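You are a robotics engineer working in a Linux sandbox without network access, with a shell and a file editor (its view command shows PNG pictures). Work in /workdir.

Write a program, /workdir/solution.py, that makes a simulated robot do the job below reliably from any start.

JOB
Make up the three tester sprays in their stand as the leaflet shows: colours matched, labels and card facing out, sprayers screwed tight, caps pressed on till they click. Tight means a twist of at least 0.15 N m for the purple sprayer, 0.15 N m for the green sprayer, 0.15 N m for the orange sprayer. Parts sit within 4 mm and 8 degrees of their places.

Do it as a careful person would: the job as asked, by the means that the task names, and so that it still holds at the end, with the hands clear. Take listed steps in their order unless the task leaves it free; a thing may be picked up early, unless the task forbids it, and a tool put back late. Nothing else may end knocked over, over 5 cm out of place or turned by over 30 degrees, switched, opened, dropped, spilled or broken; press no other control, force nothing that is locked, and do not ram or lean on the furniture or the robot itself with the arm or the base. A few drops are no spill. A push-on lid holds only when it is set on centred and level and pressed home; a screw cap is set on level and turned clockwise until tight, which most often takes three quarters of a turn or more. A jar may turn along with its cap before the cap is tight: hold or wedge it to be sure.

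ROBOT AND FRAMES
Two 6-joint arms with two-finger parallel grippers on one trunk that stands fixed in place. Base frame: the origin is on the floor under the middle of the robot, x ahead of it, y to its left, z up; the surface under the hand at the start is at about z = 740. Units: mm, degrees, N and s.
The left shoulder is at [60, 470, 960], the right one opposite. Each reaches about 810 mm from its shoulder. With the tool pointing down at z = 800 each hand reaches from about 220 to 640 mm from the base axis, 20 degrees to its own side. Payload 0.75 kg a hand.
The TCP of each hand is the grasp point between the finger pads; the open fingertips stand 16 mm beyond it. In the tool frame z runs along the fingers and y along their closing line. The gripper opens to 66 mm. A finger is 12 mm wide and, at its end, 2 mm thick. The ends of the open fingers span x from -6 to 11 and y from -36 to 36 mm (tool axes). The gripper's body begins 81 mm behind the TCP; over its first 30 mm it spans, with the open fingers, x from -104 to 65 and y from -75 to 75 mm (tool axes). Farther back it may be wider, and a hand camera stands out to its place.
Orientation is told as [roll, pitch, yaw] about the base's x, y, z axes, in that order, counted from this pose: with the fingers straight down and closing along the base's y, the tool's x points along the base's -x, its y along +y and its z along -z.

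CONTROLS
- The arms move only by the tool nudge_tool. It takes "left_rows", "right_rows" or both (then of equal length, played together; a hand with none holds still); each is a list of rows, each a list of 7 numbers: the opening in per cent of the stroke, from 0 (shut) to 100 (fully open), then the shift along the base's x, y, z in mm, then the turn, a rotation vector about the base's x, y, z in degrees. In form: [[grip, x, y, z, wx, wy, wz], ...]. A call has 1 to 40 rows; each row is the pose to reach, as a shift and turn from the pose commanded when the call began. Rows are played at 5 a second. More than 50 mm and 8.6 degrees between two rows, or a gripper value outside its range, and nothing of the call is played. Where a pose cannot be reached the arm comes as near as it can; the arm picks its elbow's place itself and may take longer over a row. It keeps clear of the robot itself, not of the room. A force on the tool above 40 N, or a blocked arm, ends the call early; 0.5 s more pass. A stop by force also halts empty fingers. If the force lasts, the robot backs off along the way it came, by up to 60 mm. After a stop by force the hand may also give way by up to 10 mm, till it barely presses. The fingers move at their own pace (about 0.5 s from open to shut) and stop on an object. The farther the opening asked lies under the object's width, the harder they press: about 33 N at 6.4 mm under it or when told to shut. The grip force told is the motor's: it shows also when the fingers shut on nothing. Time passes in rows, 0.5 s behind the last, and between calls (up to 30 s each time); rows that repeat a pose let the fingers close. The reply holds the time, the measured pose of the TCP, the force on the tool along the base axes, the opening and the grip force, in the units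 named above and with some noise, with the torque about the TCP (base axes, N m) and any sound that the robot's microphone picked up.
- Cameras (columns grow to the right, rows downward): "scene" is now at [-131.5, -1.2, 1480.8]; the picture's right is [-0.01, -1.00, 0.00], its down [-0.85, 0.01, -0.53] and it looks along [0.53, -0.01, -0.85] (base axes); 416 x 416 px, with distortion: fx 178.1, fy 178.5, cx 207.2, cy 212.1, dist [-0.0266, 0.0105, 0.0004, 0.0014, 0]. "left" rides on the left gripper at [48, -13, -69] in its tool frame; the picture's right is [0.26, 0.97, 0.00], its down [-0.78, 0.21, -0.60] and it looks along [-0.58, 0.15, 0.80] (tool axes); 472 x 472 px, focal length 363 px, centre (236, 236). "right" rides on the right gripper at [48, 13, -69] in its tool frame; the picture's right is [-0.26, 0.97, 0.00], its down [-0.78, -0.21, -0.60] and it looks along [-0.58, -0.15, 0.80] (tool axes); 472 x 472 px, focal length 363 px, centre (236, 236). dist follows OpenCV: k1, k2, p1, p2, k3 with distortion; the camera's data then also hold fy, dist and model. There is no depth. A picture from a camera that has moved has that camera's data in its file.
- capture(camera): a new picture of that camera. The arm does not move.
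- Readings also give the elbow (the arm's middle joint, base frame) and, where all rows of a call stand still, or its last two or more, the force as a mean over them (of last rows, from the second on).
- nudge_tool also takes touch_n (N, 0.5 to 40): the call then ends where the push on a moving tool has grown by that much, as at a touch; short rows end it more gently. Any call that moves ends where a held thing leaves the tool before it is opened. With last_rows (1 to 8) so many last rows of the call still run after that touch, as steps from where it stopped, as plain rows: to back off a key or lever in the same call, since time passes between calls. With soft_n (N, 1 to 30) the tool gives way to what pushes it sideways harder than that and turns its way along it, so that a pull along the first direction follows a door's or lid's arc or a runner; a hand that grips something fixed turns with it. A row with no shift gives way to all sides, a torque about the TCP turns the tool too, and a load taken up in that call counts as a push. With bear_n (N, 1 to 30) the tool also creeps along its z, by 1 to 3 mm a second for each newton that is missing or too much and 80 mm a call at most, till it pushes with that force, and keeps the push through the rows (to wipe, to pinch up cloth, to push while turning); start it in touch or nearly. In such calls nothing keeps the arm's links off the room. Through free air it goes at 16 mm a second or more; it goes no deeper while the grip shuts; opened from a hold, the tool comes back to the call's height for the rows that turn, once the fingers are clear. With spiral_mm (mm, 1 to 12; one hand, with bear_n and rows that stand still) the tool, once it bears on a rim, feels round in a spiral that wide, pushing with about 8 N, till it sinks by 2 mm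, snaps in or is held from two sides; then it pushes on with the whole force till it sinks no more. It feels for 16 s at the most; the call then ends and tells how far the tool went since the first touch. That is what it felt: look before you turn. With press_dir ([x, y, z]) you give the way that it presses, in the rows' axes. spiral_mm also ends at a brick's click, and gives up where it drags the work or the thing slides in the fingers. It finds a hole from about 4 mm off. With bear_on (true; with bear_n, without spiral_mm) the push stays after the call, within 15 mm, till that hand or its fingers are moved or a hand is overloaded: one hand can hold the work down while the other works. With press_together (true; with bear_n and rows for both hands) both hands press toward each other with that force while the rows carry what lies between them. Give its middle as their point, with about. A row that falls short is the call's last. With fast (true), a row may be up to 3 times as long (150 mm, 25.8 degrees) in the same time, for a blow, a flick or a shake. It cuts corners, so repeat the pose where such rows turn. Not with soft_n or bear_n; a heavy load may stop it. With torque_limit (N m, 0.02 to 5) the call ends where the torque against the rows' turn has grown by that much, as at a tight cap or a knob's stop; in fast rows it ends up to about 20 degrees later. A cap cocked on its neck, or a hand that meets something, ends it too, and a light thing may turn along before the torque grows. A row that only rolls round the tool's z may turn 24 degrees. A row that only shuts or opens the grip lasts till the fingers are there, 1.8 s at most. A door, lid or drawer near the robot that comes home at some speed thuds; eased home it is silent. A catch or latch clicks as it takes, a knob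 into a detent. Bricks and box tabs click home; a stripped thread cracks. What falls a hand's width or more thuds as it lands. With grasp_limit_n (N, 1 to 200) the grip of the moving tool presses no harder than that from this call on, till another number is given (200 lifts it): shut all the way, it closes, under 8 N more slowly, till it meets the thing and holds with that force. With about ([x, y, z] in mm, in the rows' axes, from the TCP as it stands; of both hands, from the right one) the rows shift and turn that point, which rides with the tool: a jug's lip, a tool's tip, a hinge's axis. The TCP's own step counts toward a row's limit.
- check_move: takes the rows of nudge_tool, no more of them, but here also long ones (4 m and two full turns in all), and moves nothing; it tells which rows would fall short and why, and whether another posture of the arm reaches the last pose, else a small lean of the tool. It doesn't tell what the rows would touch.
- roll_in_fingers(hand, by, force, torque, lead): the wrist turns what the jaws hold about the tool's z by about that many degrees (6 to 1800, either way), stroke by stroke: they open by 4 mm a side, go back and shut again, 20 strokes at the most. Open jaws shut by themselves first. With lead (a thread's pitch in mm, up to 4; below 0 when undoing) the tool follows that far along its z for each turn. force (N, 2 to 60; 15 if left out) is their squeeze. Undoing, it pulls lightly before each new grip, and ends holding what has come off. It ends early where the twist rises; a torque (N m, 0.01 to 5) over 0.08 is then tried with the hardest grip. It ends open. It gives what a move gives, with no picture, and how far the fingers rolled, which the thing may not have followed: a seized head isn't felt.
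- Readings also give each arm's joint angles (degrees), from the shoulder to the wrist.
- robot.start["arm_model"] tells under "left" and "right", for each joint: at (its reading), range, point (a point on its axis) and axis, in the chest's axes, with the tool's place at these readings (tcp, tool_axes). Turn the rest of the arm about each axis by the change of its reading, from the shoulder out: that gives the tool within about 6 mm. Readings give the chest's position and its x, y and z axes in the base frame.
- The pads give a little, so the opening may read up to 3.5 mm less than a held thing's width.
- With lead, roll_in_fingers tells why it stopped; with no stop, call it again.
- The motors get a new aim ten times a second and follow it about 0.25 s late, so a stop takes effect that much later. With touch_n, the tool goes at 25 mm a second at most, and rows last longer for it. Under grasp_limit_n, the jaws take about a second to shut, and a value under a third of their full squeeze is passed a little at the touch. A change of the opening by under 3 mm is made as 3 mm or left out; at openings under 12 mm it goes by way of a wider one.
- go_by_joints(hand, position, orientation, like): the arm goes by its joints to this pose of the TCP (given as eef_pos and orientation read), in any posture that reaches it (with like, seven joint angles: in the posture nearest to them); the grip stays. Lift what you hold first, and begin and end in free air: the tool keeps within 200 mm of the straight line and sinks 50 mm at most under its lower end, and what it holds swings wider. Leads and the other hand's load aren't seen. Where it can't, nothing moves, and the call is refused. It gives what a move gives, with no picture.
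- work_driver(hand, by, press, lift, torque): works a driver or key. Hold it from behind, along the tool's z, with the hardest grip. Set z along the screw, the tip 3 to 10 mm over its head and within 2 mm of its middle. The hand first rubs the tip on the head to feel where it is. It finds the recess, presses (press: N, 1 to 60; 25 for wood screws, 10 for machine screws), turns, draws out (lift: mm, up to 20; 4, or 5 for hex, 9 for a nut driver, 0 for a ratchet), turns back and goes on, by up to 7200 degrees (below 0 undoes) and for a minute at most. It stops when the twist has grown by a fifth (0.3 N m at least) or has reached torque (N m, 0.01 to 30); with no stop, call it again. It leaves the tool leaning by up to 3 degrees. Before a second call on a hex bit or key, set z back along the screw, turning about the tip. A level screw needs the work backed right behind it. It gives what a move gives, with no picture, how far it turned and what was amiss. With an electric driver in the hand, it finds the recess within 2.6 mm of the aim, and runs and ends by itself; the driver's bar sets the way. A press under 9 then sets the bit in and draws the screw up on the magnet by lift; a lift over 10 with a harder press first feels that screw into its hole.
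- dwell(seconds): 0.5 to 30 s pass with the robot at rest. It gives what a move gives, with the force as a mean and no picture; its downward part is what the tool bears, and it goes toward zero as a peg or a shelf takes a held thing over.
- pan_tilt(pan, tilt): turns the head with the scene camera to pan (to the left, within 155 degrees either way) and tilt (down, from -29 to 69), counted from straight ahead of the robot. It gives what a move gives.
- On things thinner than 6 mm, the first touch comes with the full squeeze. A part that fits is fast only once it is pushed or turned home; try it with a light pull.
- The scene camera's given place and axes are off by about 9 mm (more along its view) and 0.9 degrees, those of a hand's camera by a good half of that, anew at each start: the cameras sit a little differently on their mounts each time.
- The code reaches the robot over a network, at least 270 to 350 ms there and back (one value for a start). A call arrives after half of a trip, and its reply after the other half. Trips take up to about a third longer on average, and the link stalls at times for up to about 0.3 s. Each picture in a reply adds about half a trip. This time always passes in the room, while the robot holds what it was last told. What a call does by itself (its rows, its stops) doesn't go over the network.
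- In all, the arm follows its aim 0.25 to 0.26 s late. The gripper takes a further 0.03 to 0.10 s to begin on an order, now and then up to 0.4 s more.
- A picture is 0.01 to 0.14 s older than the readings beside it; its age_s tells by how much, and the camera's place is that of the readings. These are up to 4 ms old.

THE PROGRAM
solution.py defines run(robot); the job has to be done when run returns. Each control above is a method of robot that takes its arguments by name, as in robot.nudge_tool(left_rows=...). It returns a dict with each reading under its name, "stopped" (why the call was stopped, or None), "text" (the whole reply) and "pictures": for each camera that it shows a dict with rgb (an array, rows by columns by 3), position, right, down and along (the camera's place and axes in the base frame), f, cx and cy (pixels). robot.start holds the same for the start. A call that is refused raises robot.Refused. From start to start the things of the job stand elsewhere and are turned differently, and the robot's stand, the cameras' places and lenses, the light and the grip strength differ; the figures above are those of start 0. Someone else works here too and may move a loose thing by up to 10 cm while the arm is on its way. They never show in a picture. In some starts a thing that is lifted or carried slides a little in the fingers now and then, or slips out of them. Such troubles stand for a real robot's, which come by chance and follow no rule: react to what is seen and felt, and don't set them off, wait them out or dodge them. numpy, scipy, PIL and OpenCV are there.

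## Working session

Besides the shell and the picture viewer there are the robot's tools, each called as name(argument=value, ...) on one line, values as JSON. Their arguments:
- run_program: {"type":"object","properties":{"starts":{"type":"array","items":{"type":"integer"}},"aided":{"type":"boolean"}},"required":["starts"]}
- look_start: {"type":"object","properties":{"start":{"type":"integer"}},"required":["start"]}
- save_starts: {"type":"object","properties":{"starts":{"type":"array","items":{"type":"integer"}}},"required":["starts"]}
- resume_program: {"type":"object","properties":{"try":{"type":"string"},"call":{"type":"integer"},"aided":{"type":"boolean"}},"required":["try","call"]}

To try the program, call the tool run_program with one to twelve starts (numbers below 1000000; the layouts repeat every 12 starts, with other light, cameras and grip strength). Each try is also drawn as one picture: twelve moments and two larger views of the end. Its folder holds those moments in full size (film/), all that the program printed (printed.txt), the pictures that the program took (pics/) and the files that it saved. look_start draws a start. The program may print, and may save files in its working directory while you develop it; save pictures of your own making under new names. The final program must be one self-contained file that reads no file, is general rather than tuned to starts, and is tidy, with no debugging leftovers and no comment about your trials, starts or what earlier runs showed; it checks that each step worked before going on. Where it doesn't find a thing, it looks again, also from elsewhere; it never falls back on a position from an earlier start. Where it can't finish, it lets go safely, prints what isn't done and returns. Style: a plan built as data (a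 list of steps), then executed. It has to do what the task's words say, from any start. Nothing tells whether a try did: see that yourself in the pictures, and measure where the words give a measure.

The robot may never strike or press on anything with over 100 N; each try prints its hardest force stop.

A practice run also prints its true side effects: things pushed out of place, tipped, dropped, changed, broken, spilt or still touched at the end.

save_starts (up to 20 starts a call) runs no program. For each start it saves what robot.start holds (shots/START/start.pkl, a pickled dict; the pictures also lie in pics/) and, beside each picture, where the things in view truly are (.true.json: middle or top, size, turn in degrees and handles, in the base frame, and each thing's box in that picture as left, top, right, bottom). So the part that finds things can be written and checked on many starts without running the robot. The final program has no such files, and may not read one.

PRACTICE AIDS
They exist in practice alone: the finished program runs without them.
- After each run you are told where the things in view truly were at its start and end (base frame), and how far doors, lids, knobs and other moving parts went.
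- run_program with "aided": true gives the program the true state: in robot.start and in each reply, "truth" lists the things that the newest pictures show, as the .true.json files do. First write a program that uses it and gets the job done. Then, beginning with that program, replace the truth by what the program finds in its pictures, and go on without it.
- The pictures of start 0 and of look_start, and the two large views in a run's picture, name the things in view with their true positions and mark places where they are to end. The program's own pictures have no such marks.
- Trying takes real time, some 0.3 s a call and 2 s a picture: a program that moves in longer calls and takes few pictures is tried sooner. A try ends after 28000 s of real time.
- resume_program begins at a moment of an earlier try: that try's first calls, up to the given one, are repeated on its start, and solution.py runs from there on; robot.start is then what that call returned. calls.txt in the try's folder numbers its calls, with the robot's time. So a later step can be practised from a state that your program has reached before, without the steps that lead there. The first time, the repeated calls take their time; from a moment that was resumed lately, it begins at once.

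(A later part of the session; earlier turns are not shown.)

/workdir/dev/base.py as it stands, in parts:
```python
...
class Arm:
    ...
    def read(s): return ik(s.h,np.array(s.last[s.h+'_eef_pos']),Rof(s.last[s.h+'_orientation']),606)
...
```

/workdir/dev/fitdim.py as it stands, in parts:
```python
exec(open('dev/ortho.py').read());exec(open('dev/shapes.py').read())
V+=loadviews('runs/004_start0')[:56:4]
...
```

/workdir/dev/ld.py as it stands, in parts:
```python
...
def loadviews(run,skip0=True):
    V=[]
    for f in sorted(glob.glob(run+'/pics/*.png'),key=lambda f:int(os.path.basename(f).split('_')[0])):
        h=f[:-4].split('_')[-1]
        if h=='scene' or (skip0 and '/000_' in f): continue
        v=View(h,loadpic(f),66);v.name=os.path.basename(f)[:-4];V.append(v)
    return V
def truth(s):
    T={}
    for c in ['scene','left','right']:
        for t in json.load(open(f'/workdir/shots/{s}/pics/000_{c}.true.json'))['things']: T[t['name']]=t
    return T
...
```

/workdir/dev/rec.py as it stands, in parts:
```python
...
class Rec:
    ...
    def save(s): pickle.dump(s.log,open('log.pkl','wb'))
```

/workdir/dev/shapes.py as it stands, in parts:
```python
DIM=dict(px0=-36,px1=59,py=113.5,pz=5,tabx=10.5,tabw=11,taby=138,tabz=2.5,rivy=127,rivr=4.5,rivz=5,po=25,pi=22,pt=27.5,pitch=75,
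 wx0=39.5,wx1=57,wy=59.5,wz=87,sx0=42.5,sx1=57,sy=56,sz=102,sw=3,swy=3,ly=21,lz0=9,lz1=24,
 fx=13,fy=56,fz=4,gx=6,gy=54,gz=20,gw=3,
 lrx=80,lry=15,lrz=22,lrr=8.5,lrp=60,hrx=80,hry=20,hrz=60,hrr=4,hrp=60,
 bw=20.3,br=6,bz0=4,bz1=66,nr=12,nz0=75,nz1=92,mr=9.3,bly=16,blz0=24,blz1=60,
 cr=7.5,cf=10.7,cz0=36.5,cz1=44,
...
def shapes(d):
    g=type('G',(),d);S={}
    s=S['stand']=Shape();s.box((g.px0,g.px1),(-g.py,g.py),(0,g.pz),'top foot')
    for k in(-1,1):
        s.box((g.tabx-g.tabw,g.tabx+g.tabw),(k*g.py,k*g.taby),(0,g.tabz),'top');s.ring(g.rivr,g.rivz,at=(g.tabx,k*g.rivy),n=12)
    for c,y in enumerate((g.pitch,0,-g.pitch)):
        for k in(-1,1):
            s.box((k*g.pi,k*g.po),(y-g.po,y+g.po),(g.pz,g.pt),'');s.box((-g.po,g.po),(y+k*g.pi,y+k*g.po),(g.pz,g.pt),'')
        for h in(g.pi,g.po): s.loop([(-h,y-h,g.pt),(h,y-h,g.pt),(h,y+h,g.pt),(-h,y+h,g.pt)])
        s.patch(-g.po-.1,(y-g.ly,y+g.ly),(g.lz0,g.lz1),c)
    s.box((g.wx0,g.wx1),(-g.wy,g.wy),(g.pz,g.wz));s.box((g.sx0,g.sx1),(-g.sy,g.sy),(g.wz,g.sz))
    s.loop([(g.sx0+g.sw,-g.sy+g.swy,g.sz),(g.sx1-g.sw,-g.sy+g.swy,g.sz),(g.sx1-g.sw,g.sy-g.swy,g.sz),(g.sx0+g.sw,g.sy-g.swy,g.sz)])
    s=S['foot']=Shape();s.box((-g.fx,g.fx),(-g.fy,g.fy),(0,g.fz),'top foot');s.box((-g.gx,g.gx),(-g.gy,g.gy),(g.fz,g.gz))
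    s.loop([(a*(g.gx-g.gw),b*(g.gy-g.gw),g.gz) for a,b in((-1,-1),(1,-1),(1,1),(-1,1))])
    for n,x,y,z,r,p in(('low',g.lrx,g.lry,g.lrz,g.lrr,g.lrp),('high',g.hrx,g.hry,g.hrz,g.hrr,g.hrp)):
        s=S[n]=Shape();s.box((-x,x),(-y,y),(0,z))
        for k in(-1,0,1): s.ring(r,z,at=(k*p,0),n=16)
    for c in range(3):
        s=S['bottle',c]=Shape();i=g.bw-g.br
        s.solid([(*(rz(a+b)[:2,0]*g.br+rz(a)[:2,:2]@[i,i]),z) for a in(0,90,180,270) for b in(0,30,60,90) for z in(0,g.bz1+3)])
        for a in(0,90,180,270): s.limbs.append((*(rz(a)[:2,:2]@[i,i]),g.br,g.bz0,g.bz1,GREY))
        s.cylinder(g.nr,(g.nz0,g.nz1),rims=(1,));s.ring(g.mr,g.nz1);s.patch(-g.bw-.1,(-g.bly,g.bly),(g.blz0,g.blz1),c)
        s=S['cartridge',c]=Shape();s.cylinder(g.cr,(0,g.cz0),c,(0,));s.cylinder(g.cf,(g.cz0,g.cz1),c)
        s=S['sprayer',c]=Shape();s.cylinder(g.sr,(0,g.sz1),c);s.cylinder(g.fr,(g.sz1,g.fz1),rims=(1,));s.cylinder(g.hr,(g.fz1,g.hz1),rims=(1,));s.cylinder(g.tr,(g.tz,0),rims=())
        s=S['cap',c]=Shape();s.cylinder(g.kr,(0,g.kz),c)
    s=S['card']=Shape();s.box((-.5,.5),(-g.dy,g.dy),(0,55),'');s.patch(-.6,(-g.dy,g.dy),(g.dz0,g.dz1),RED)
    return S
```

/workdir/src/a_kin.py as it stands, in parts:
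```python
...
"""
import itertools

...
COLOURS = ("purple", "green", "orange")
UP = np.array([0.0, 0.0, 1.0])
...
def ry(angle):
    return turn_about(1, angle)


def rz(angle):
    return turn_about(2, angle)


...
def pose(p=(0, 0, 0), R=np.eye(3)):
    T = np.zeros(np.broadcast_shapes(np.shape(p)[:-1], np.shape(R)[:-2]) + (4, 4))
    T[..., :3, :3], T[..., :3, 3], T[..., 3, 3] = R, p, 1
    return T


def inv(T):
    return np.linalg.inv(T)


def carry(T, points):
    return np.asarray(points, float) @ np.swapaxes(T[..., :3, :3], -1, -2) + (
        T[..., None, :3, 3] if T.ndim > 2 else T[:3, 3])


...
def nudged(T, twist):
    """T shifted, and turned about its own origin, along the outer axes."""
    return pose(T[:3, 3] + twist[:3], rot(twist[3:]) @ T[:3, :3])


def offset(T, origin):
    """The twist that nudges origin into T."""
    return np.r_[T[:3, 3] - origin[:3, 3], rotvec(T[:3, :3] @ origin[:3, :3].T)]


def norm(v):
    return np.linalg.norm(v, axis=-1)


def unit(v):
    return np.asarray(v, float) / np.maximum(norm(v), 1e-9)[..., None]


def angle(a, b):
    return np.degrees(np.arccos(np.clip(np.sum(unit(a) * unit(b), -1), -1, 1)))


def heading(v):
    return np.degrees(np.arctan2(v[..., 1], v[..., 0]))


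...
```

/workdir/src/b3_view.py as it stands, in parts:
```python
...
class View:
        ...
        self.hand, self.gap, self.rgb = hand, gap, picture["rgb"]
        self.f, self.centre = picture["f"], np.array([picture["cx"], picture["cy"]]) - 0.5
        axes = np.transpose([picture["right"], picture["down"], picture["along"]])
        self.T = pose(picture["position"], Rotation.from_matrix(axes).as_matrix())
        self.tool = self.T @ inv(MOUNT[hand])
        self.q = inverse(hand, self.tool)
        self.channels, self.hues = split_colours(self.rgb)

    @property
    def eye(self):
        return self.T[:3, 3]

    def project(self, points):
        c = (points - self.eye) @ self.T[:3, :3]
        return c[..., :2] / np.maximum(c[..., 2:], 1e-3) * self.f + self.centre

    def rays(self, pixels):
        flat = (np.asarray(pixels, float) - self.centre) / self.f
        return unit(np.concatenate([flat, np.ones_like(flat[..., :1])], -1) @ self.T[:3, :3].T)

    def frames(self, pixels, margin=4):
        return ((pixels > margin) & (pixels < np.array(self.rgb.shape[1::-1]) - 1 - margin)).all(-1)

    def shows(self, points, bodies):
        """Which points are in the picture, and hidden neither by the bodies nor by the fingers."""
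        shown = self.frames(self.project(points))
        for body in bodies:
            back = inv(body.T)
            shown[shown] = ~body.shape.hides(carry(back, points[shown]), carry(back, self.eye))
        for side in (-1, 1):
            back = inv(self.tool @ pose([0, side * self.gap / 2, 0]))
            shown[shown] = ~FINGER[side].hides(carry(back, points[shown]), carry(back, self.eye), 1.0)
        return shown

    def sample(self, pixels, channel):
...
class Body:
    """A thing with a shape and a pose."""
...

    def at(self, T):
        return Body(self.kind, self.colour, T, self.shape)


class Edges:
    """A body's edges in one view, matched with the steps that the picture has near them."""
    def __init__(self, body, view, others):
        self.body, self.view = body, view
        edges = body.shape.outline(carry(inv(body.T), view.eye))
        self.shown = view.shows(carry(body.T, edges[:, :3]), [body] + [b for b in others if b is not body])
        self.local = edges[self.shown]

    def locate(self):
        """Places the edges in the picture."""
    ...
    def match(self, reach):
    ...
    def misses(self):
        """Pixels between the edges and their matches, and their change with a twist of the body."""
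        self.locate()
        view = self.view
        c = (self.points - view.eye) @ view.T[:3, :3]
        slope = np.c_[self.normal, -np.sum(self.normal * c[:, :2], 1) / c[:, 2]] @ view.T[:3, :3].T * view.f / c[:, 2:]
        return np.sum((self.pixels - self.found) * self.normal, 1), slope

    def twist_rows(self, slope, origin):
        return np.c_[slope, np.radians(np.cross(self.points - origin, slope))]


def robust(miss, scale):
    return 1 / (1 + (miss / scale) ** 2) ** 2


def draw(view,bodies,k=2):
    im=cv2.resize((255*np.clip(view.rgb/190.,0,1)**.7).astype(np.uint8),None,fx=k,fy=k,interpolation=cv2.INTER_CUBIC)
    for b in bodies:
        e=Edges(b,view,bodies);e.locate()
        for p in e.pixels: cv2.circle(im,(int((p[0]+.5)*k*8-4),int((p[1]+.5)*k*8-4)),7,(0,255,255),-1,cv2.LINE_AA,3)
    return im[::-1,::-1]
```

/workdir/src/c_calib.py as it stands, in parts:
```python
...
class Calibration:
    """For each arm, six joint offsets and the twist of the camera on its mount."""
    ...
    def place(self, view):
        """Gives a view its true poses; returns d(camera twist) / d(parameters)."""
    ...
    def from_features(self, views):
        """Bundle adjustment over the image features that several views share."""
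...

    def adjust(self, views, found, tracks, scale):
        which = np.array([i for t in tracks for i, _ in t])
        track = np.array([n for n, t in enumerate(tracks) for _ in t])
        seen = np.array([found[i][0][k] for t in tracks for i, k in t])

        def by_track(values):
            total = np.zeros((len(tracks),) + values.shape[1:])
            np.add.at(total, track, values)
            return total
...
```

```bash
cd /workdir && cat > src/b1_shape.py <<'EOF'

# ------------------------------------------------------------------ shapes

GREY, RED = 3, 4    # picture channels after those of the three colours


class Shape:
    """Convex solids, and the edges that a picture shows of them."""
    FACES = 20

    def __init__(self):
        self.planes = np.zeros((0, self.FACES, 4))
        self.blocks = np.zeros((0, 7))    # middle, half sizes, radius of the upright corners
        self.edges = np.zeros((0, 7))     # point, direction, channel
        self.limbs = []                   # x, y, radius, lower z, upper z, channel

    def solid(self, corners, radius=0.0):
        planes = np.unique(ConvexHull(corners).equations.round(4), axis=0)
        self.planes = np.r_[self.planes, [np.resize(planes, (self.FACES, 4))]]
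        low, high = np.min(corners, 0), np.max(corners, 0)
        self.blocks = np.r_[self.blocks, [[*(high + low) / 2, *(high - low) / 2, radius]]]

    def line(self, a, b, channel=GREY, pitch=5):
        a, b = np.array(a, float), np.array(b, float)
        n = max(2, round(norm(b - a) / pitch))
        points = a + (b - a) * np.linspace(0.5 / n, 1 - 0.5 / n, n)[:, None]
        self.edges = np.r_[self.edges, np.c_[points, np.tile([*unit(b - a), channel], (n, 1))]]

    def loop(self, corners, channel=GREY):
        for a, b in zip(corners, np.roll(corners, 1, axis=0)):
            self.line(a, b, channel)

    def frame(self, xs, ys, z):
        self.loop([(xs[0], ys[0], z), (xs[1], ys[0], z), (xs[1], ys[1], z), (xs[0], ys[1], z)])

    def patch(self, x, ys, zs, channel):
        self.loop([(x, ys[0], zs[0]), (x, ys[1], zs[0]), (x, ys[1], zs[1]), (x, ys[0], zs[1])], channel)

    def ring(self, radius, z, channel=GREY, at=(0, 0), n=28):
        R = rz(np.arange(n) * 360 / n)
        self.edges = np.r_[self.edges, np.c_[R[..., 0] * radius + [*at, z], R[..., 1], np.full(n, channel)]]

    def box(self, xs, ys, zs, top=True, sides=True):
        self.solid(list(itertools.product(xs, ys, zs)))
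        if top:
            self.frame(xs, ys, zs[1])
        for corner in itertools.product(xs, ys) if sides else ():
            self.line((*corner, zs[0]), (*corner, zs[1]))

    def cylinder(self, radius, zs, channel=GREY, rims=(0, 1)):
        around = rz(np.arange(16) * 22.5)[..., 0] * radius
        self.solid(np.concatenate([around + z * UP for z in zs]), radius)
        self.limbs.append((0, 0, radius, *zs, channel))
        for k in rims:
            self.ring(radius, zs[k], channel)

    def outline(self, eye):
        """The edges with the limbs of the round sides, as seen from eye."""
        edges = [self.edges]
        for x, y, radius, low, high, channel in self.limbs:
            to_eye = eye - [x, y, 0]
            swing = np.degrees(np.arccos(min(1, radius / max(norm(to_eye[:2]), 1e-6))))
            n = max(3, round((high - low) / 3))
            for side in (-swing, swing):
                edge = np.tile([*(rz(heading(to_eye) + side)[:, 0] * radius + [x, y, 0]), 0, 0, 1, channel], (n, 1))
                edge[:, 2] = np.linspace(low, high, n + 2)[1:-1]
                edges.append(edge)
        return np.concatenate(edges)

    def hides(self, points, eye, grow=-0.25):
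        """Which of the points the solids hide from eye."""
        ray, middles = eye - points, self.blocks[:, :3]
        share = np.clip(np.einsum("nsi,ni->ns", middles - points[:, None], ray) / norm(ray)[:, None] ** 2, 0, 1)
        passing = norm(points[:, None] + share[..., None] * ray[:, None] - middles)
        n, s = np.nonzero(passing < norm(self.blocks[:, 3:6]) + max(grow, 0))
        planes = self.planes[s]
        start = np.einsum("kfi,ki->kf", planes[..., :3], points[n]) + planes[..., 3] - grow
        slope = np.einsum("kfi,ki->kf", planes[..., :3], ray[n]) + 1e-9
        enter = np.where(slope < 0, -start / slope, 0).max(1, initial=0)
        leave = np.where(slope > 0, -start / slope, 1).min(1, initial=1)
        hidden = np.zeros(len(points), bool)
        hidden[n[enter < leave]] = True
        return hidden

    def distance(self, points):
        """How far the points are from the solids; below zero inside."""
        nearest = np.full(len(points), np.inf)
        for block in self.blocks:
            x, y, z = (abs(points - block[:3]) - block[3:6] + [block[6], block[6], 0]).T
            flat = np.hypot(np.maximum(x, 0), np.maximum(y, 0)) + np.minimum(np.maximum(x, y), 0) - block[6]
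            apart = np.hypot(np.maximum(flat, 0), np.maximum(z, 0)) + np.minimum(np.maximum(flat, z), 0)
            nearest = np.minimum(nearest, apart)
        return nearest

    @functools.cached_property
    def bounds(self):
        return (self.blocks[:, :3] - self.blocks[:, 3:6]).min(0), (self.blocks[:, :3] + self.blocks[:, 3:6]).max(0)
EOF
sed -i 's/^import itertools/import functools\nimport itertools/' src/a_kin.py
cat > src/b2_models.py <<'EOF'


def finger_shape(side):
    """A finger in the tool frame, with its inner tip at y = 0."""
    shape, mirror = Shape(), np.array([1, side, 1])
    shape.solid(mirror * [(-1.2, 0, 15.4), (8.6, 0, 15.4), (-1.2, 2, 15.4), (8.6, 2, 15.4), (-24.6, 6.5, -50),
                          (21.8, 6.5, -50), (-24.6, 30.6, -50), (21.8, 30.6, -50)])
    shape.solid(mirror * np.array(list(itertools.product((-30, 28), (6, 31), (-75, -41)))))
    for a, b in (((0, 0, 15.4), (7.4, 0, 15.4)), ((-1.2, 0, 15.4), (-13.86, 3.5, -20)),
                 ((8.56, 2, 15.4), (15.72, 17.47, -20))):
        shape.line(mirror * a, mirror * b, pitch=2)
    return shape


FINGER = {side: finger_shape(side) for side in (-1, 1)}
EOF
python3 - <<'EOF'
s=open('src/b3_view.py').read()
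s=s[:s.index("def draw(")]
s=s.replace('''    def shows(self, points, bodies):
        """Which points are in the picture, and hidden neither by the bodies nor by the fingers."""
        shown = self.frames(self.project(points))
        for body in bodies:
            back = inv(body.T)
            shown[shown] = ~body.shape.hides(carry(back, points[shown]), carry(back, self.eye))
        for side in (-1, 1):
            back = inv(self.tool @ pose([0, side * self.gap / 2, 0]))
            shown[shown] = ~FINGER[side].hides(carry(back, points[shown]), carry(back, self.eye), 1.0)
        return shown
''','''    def fingers(self):
        return [Body("finger", None, self.tool @ pose([0, side * self.gap / 2, 0]), FINGER[side]) for side in (-1, 1)]

    def shows(self, points, bodies, own=None):
        """Which points are in the picture, and hidden neither by the bodies nor by the fingers."""
        shown = self.frames(self.project(points))
        for body in self.fingers() + bodies:
            if shown.any() and body.may_hide(points[shown], self.eye):
                back, grow = inv(body.T), -0.25 if body.shape is own else 0.8
                shown[shown] = ~body.shape.hides(carry(back, points[shown]), carry(back, self.eye), grow)
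        return shown
''')
s=s.replace('''    def at(self, T):
''','''    @property
    def middle(self):
        return carry(self.T, np.mean(self.shape.bounds, 0))

    @property
    def radius(self):
        return norm(np.subtract(*self.shape.bounds)) / 2

    def may_hide(self, points, eye):
        rays, to_middle = unit(points - eye), self.middle - eye
        return bool((norm(np.cross(rays, to_middle)) < self.radius + 1).any())

    def at(self, T):
''')
s=s.replace('''        self.shown = view.shows(carry(body.T, edges[:, :3]), [body] + [b for b in others if b is not body])
''','''        others = [b for b in others if b is not body]
        self.shown = view.shows(carry(body.T, edges[:, :3]), [body] + others, body.shape)
''')
s=s.replace('''    def twist_rows(self, slope, origin):
        return np.c_[slope, np.radians(np.cross(self.points - origin, slope))]


def robust(miss, scale):
    return 1 / (1 + (miss / scale) ** 2) ** 2
''','''    def twist_rows(self, slope, origin):
        return np.c_[slope, np.radians(np.cross(self.points - origin, slope))]

    def weights(self, miss, reach):
        """Weak and stray matches count little, and no single view counts without bound."""
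        weight = self.trust / (1 + (miss / (0.5 * reach)) ** 2) ** 2
        return 4 * weight / (1 + weight.sum() / 25)

    def agreement(self):
        """For each edge point, how clearly the picture has a step right there (0 to 1)."""
        self.match(3)
        return self.trust * np.exp(-(self.misses()[0] / 1.3) ** 2)


def fit(body, views, others, spread, reaches=(6, 4, 2.5, 2)):
    """Moves the body till its edges lie on those in the views, and tells how well they then agree.

    spread tells how far it may be off: six figures, or a 6 x 6 information matrix.
    """
    info = np.diag(np.power(spread, -2.0)) if np.ndim(spread) == 1 else spread
    start = body.T
    for k, reach in enumerate(reaches):
        if k % 2 == 0:
            seen = [e for e in (Edges(body, v, others) for v in views) if len(e.local) >= 8]
        for edges in seen:
            edges.match(reach)
        for _ in range(2):
            H, g = info.copy(), info @ offset(body.T, start)
            for edges in seen:
                miss, slope = edges.misses()
                rows, weight = edges.twist_rows(slope, body.p), edges.weights(miss, reach)
                H += rows.T @ (rows * weight[:, None])
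                g += rows.T @ (weight * miss)
            body.T = nudged(body.T, -np.linalg.solve(H, g))
    return np.concatenate([edges.agreement() for edges in seen]).mean() if seen else 0.0
''')
open('src/b3_view.py','w').write(s.rstrip()+'\n')
s=open('src/c_calib.py').read()
s=s.replace('''    def adjust(self, views, found, tracks, scale):''','''    def from_edges(self, views, bodies, others):
        """Refines all by the fingers, and by bodies of known size that stand on the table."""
        free = [0, 1, 5]
        for reach in (8, 5, 3, 2, 2):
            H, g = 1e-2 * np.eye(24 + 3 * len(bodies)), np.zeros(24 + 3 * len(bodies))
            H[:24, :24], g[:24] = self.info, self.info @ (self.x - self.mean)
            for view in views:
                J = self.place(view)
                on_mount = J * (np.arange(24) % 12 >= 6)
                for k, body in enumerate(view.fingers() + bodies, -2):
                    edges = Edges(body, view, others if k >= 0 else [])
                    if len(edges.local) < 8:
                        continue
                    edges.match(reach)
                    miss, slope = edges.misses()
                    rows = np.zeros((len(miss), len(g)))
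                    rows[:, :24] = -edges.twist_rows(slope, view.eye) @ (J if k >= 0 else on_mount)
                    if k >= 0:
                        rows[:, 24 + 3 * k:27 + 3 * k] = edges.twist_rows(slope, body.p)[:, free]
                    weight = edges.weights(miss, reach)
                    H += rows.T @ (rows * weight[:, None])
                    g += rows.T @ (weight * miss)
            change = -np.linalg.solve(H, g)
            self.x += change[:24]
            for body, step in zip(bodies, change[24:].reshape(-1, 3)):
                body.T = nudged(body.T, step @ np.eye(6)[free])
        for view in views:
            self.place(view)

    def adjust(self, views, found, tracks, scale):''')
open('src/c_calib.py','w').write(s)
s=open('dev/shapes.py').read()
s=s.replace("s.box((g.px0,g.px1),(-g.py,g.py),(0,g.pz),'top foot')","s.box((g.px0,g.px1),(-g.py,g.py),(0,g.pz),sides=False)")
s=s.replace("(0,g.tabz),'top')","(0,g.tabz),sides=False)").replace(",'')",",False,False)").replace("(0,g.fz),'top foot')","(0,g.fz),sides=False)")
s=s.replace("for z in(0,g.bz1+3)])","for z in(0,g.bz1+3)],g.br)")
s=s.replace("s.patch(-g.po-.1,","s.patch(-g.po-.3,").replace("s.patch(-g.bw-.1,","s.patch(-g.bw-.3,")
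open('dev/shapes.py','w').write(s)
EOF
cat >> dev/ld.py <<'EOF'
def draw(view,bodies,k=2,fingers=True):
    im=cv2.resize((255*np.clip(view.rgb/190.,0,1)**.7).astype(np.uint8),None,fx=k,fy=k,interpolation=cv2.INTER_CUBIC)
    for b in bodies+(view.fingers() if fingers else []):
        e=Edges(b,view,bodies if b.kind!='finger' else []);e.locate()
        for p in e.pixels: cv2.circle(im,(int((p[0]+.5)*k*8-4),int((p[1]+.5)*k*8-4)),7,(0,255,255),-1,cv2.LINE_AA,3)
    return np.ascontiguousarray(im[::-1,::-1])
def sheet(rows,out='/workdir/m.png'):
    W=max(sum(i.shape[1] for i in r) for r in rows);H=sum(max(i.shape[0] for i in r) for r in rows);M=np.zeros((H,W,3),np.uint8);y=0
    for r in rows:
        x=0
        for i in r: M[y:y+i.shape[0],x:x+i.shape[1]]=i;x+=i.shape[1]
        y+=max(i.shape[0] for i in r)
    Image.fromarray(M).save(out)
NAMES={**{b+' tester bottle':('bottle',i) for i,b in enumerate(('lavender','lime','sandal'))},'tester card':('card',None),
 **{c+n:(k,i) for i,c in enumerate(COLOURS) for n,k in((' scent cartridge','cartridge'),(' sprayer','sprayer'),(' spray cap','cap'))}}
def truepose(t):
    k=NAMES[t['name']][0];mid={'bottle':46,'cartridge':22,'sprayer':-6.8,'cap':12.5,'card':27.5}[k]
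    R=rz(t['yaw']+90) if k in('bottle','card') and t['tilt']<10 else rz(t['yaw'])@ry(t['tilt'])
    return pose(np.array(t['centre'])-R[:,2]*mid,R)
EOF
cat > dev/fitdim3.py <<'EOF'
exec(open('/workdir/dev/ld.py').read());exec(open('/workdir/dev/shapes.py').read())
DIM.update(pickle.load(open('dev/dim.pkl','rb'))[0]);DIM.update(pz=4,tabz=3,fz=3,pt=30,wz=83,sz=102,bw=20.5,br=7,gz=24,lrz=22,hrz=60,tz=-57)
S=shapes(DIM);scenes=[]
for run,s in(('006_start0',0),('007_start14',2),('007_start17',5),('007_start21',9),('005_start4',4),('005_start11',11)):
    V=loadviews('runs/'+run);V=V if s==0 else V[:18]
    c=Calibration();c.from_features([v for v in V if v.eye[2]>1005][:20] if s==0 else V);c.info=c.info*.3;c.from_edges(V[:18],[],[])
    TR=truth(s);B={};o=np.array([*TR['tester card']['centre'][:2],740])+[101,0,0]
    for k,d in(('stand',(0,0,0)),('foot',(-100,0,0)),('low',(0,-190,0)),('high',(0,-265,0)),('card',(-100.5,0,5))): B[k]=Body(k,None,pose(o+d,ry(-2*(k=='card'))),S[k])
    for n,t in TR.items():
        if n in NAMES and n!='tester card':
            k=NAMES[n];b=B[k]=Body(*k,truepose(t),S[k]);b.rest=t['tilt']==0 and t['foot_top_z'][0]==740
            if b.rest:b.T[2,3]=740
            b.true=b.T.copy()
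    scenes.append((V,c,B))
fixed=['cz1','nz1','kz','bz0','bz1','nz0','dz1','si','tz','bw']
free=[k for k in DIM if k not in fixed];D0=dict(DIM);nf=len(free)
for it,reach in enumerate([8,6,5,4,3,3,2,2,2]):
    S=shapes(DIM);SP=[shapes({**DIM,k:DIM[k]+1e-3}) for k in free]
    dep={k:[j for j,sp in enumerate(SP) if len(sp[k].edges)==len(S[k].edges) and not(sp[k].limbs==S[k].limbs and np.array_equal(sp[k].edges,S[k].edges))] for k in S}
    HH=np.eye(nf)*(1e4 if it<2 else 1.);gg=np.array([DIM[k]-D0[k] for k in free])*.3;back=[]
    for V,c,B in scenes:
        keys=list(B);m0=24+6*len(keys);n=m0+nf;H=np.zeros((n,n));g=np.zeros(n)
        for k in keys:B[k].shape=S[k]
        for v in V:
            Jv=c.place(v)
            for i,b in enumerate(v.fingers()+list(B.values()),-2):
                e=Edges(b,v,list(B.values()) if i>=0 else [])
                if e.shown.sum()<8: continue
                e.match(reach);m,sl=e.misses();w=e.weights(m,reach)
                J=np.zeros((len(m),n));J[:,:24]=-e.twist_rows(sl,v.eye)@(Jv if i>=0 else Jv*(np.arange(24)%12>=6))
                if i>=0:
                    k=keys[i];J[:,24+6*i:30+6*i]=e.twist_rows(sl,b.p);eye=carry(inv(b.T),v.eye);base=b.shape.outline(eye)
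                    for j in dep[k]:
                        o2=SP[j][k].outline(eye)
                        if len(o2)==len(base): J[:,m0+j]=np.sum(((o2-base)[e.shown,:3]@b.T[:3,:3].T)*sl,1)/1e-3
                H+=J.T@(J*w[:,None]);g+=J.T@(w*m)
        H[:24,:24]+=c.info;g[:24]+=c.info@(c.x-c.mean)
        for i,k in enumerate(keys):
            sl=slice(24+6*i,30+6*i);b=B[k];H[sl,sl]+=np.eye(6)*.02
            if isinstance(k,str) and k!='card' or getattr(b,'rest',0):
                H[sl,sl]+=np.diag([0,0,1e5,1e5,1e5,0])
            if k=='card': H[26+6*i,26+6*i]+=1e4
            if getattr(b,'rest',0): H[sl,sl]+=np.diag([6,6,0,0,0,0]);g[24+6*i:26+6*i]+=6*(b.p-b.true[:3,3])[:2]
            if k[0] in('sprayer','cap','cartridge'): H[27+6*i:30+6*i,27+6*i:30+6*i]+=1e3*np.outer(b.axis,b.axis)
        A=np.linalg.inv(H[:m0,:m0]);X=H[:m0,m0:];HH+=H[m0:,m0:]-X.T@A@X;gg+=g[m0:]-X.T@A@g[:m0];back.append((A,X,g[:m0]))
    d=-np.linalg.solve(HH,gg)
    for j,k in enumerate(free): DIM[k]+=d[j]
    for (V,c,B),(A,X,g) in zip(scenes,back):
        x=-A@(g+X@d);c.x+=x[:24]
        for i,b in enumerate(B.values()): b.T=nudged(b.T,x[24+6*i:30+6*i])
sd=np.sqrt(np.diag(np.linalg.inv(HH)))
print(' '.join(f'{k}={DIM[k]:.2f}'+('?' if s>.15 else '') for k,s in zip(free,sd)))
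for V,c,B in scenes:
    print(c.x-c.mean);E=np.array([b.p-b.true[:3,3] for b in B.values() if getattr(b,'rest',0)]);print('err',E.mean(0),E.std(0),[(k,B[k].p.round(1),round(heading(B[k].T[:3,0]),1)) for k in('stand','foot','low','high','card')])
    print('lying',[(round(b.p[2],1),round(angle(b.axis,UP),1),round((b.p-b.true[:3,3])@b.axis,1)) for k,b in B.items() if k[0]=='sprayer'],'yaw',[round(offset(b.T,b.true)[5],1) for k,b in B.items() if k[0]=='bottle'])
pickle.dump((DIM,[(c.x,{k:b.T for k,b in B.items()}) for V,c,B in scenes]),open('dev/dim3.pkl','wb'))
V,c,B=scenes[0];N={v.name:v for v in V};bs=list(B.values())
sheet([[draw(N[n],bs) for n in r] for r in(['133_right','113_right'],['029_left','070_left'])])
EOF
time python3 dev/fitdim3.py 2>&1 | sed 's/np.float64//g; s/array//g'
```

```text
px0=-36.34 px1=61.78 py=115.21 pz=3.47 tabx=11.83 tabw=12.08 taby=137.14 tabz=1.48 rivy=127.21 rivr=4.81 rivz=5.42 po=27.04 pi=23.49 pt=29.91 pitch=75.12 wx0=45.08 wx1=57.23 wy=59.59 wz=83.02 sx0=46.25 sx1=56.04 sy=55.46 sz=101.63 sw=2.60 swy=2.37? ly=23.41 lz0=8.41 lz1=25.75 fx=14.37 fy=58.38 fz=2.58 gx=4.75 gy=55.63 gz=23.95 gw=2.60 lrx=84.76 lry=18.05 lrz=21.66 lrr=8.27 lrp=59.94 hrx=84.71 hry=21.97 hrz=59.77 hrr=3.98 hrp=60.08 br=7.77 nr=10.95 mr=8.31 bly=17.19 blz0=26.37 blz1=63.42 cr=7.14 cf=10.58 cz0=36.21 sr=15.36 sz1=23.50 fr=9.62 fz1=29.92 hr=7.01 hz1=43.37 tr=0.76 kr=12.71 dy=49.85 dz0=27.84
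[-0.03 -0.1  -0.19  0.03  0.15 -0.2   0.62  0.12  0.42 -0.06 -0.06  0.2  -0.04 -0.27  0.09 -0.    0.04  0.37  0.25 -0.54 -0.2  -0.03 -0.01 -0.37]
err [-0.55  1.62 -0.  ] [0.23 0.39 0.  ] [('stand', ([549.4, -58.4, 740. ]), (0.1)), ('foot', ([449.5, -58.6, 740. ]), (0.0)), ('low', ([ 549.6, -248.6,  740. ]), (0.1)), ('high', ([ 549.6, -323.6,  740. ]), (0.0)), ('card', ([448.7, -58.6, 745. ]), (0.0))]
lying [((756.2), (91.6), (-1.6)), ((755.5), (90.6), (1.1)), ((755.6), (90.5), (-0.7))] yaw [(-1.9), (1.4), (-1.7)]
[ 0.3   0.17 -0.3   0.01  0.18 -0.01 -0.13 -0.03 -1.   -0.13  0.12  0.12 -0.11 -0.04 -0.23  0.15 -0.13 -0.65 -0.34  0.17  1.53  0.01 -0.05  0.58]
err [-1.2  -0.73 -0.  ] [2.58 2.23 0.  ] [('stand', ([551.6, -62.2, 740. ]), (-0.1)), ('foot', ([452.3, -61.7, 740. ]), (-1.8)), ('low', ([ 554.8, -248.3,  740. ]), (0.8)), ('high', ([ 552.7, -326.5,  740. ]), (0.1)), ('card', ([462. , -59.7, 745. ]), (-0.1))]
lying [((754.5), (85.9), (0.9)), ((755.3), (82.1), (-0.8)), ((754.4), (88.2), (2.0))] yaw [(4.7), (-7.3), (2.8)]
[ 0.04 -0.09  0.28  0.07 -0.1  -0.1   0.23 -0.44 -0.62 -0.02 -0.03  0.04  0.12  0.11 -0.18 -0.02  0.07  0.   -0.25  0.85  0.11  0.13  0.    0.08]
err [-0.02 -2.57  0.  ] [1.68 1.15 0.  ] [('stand', ([548., -63., 740.]), (-0.8)), ('foot', ([447.8, -61.6, 740. ]), (-0.7)), ('low', ([ 545.5, -253.1,  740. ]), (-0.8)), ('high', ([ 544.6, -328.2,  740. ]), (-0.8)), ('card', ([447.4, -61.6, 745. ]), (-0.8))]
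lying [((755.0), (90.2), (-3.9)), ((801.2), (0.8), (1.5)), ((754.7), (90.6), (-2.6))] yaw [(0.4), (2.1), (0.1)]
[ 0.27 -0.26  0.4   0.01 -0.36 -0.16  0.03 -0.1  -0.27 -0.09  0.1   0.2  -0.03 -0.13 -0.18 -0.05 -0.05 -0.2   0.08  1.23  1.57  0.13 -0.06  0.28]
err [-2.4  -1.63 -0.  ] [0.66 0.6  0.  ] [('stand', ([549.6, -62.7, 740. ]), (-0.3)), ('foot', ([452.4, -61.2, 740. ]), (0.1)), ('low', ([ 544.6, -253.2,  740. ]), (-0.6)), ('high', ([ 551.1, -328.5,  740. ]), (-0.7)), ('card', ([450.9, -62.6, 745. ]), (-1.4))]
lying [((753.5), (90.8), (1.4)), ((756.0), (90.1), (-3.3)), ((755.7), (88.6), (-0.6))] yaw [(-3.2), (1.0), (-1.6)]
[ 0.13  0.11  0.28 -0.03 -0.18 -0.17  0.89 -0.41  0.08  0.02 -0.06  0.13  0.2   0.18 -0.06  0.05 -0.26 -0.14 -0.23 -0.05  0.41  0.05  0.12  0.  ]
err [ 0.57 -1.77  0.  ] [2.04 1.76 0.  ] [('stand', ([499.5, -61.1, 740. ]), (-0.9)), ('foot', ([398.5, -63.5, 740. ]), (-1.1)), ('low', ([ 497.2, -248.2,  740. ]), (1.4)), ('high', ([ 498.9, -324.9,  740. ]), (1.2)), ('card', ([397.9, -62.6, 745. ]), (-0.5))]
lying [((756.1), (90.0), (-2.9)), ((754.8), (96.3), (-2.5)), ((773.4), (91.1), (5.1))] yaw [(4.3), (16.4), (1.8)]
[ 0.09  0.1   0.14  0.02  0.1   1.42  1.71 -2.12 -1.04 -0.12 -0.24 -1.4   0.22  0.05 -0.03 -0.   -0.07  0.53  0.11 -0.04  0.38  0.06 -0.   -0.51]
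err [ 0.98 -1.36  0.  ] [0.51 0.41 0.  ] [('stand', ([ 501.4, -161.3,  740. ]), (0.1)), ('foot', ([ 401.2, -161.7,  740. ]), (0.2)), ('low', ([ 501.8, -351.2,  740. ]), (0.2)), ('high', ([ 502. , -426.3,  740. ]), (0.2)), ('card', ([ 403.9, -161.8,  745. ]), (-0.2))]
lying [((754.8), (87.3), (1.9)), ((757.2), (92.4), (-4.4)), ((757.4), (90.0), (-1.5))] yaw [(3.3), (-0.6), (-5.5)]
real	1m46.754s
user	1m46.278s
sys	0m2.608s
```

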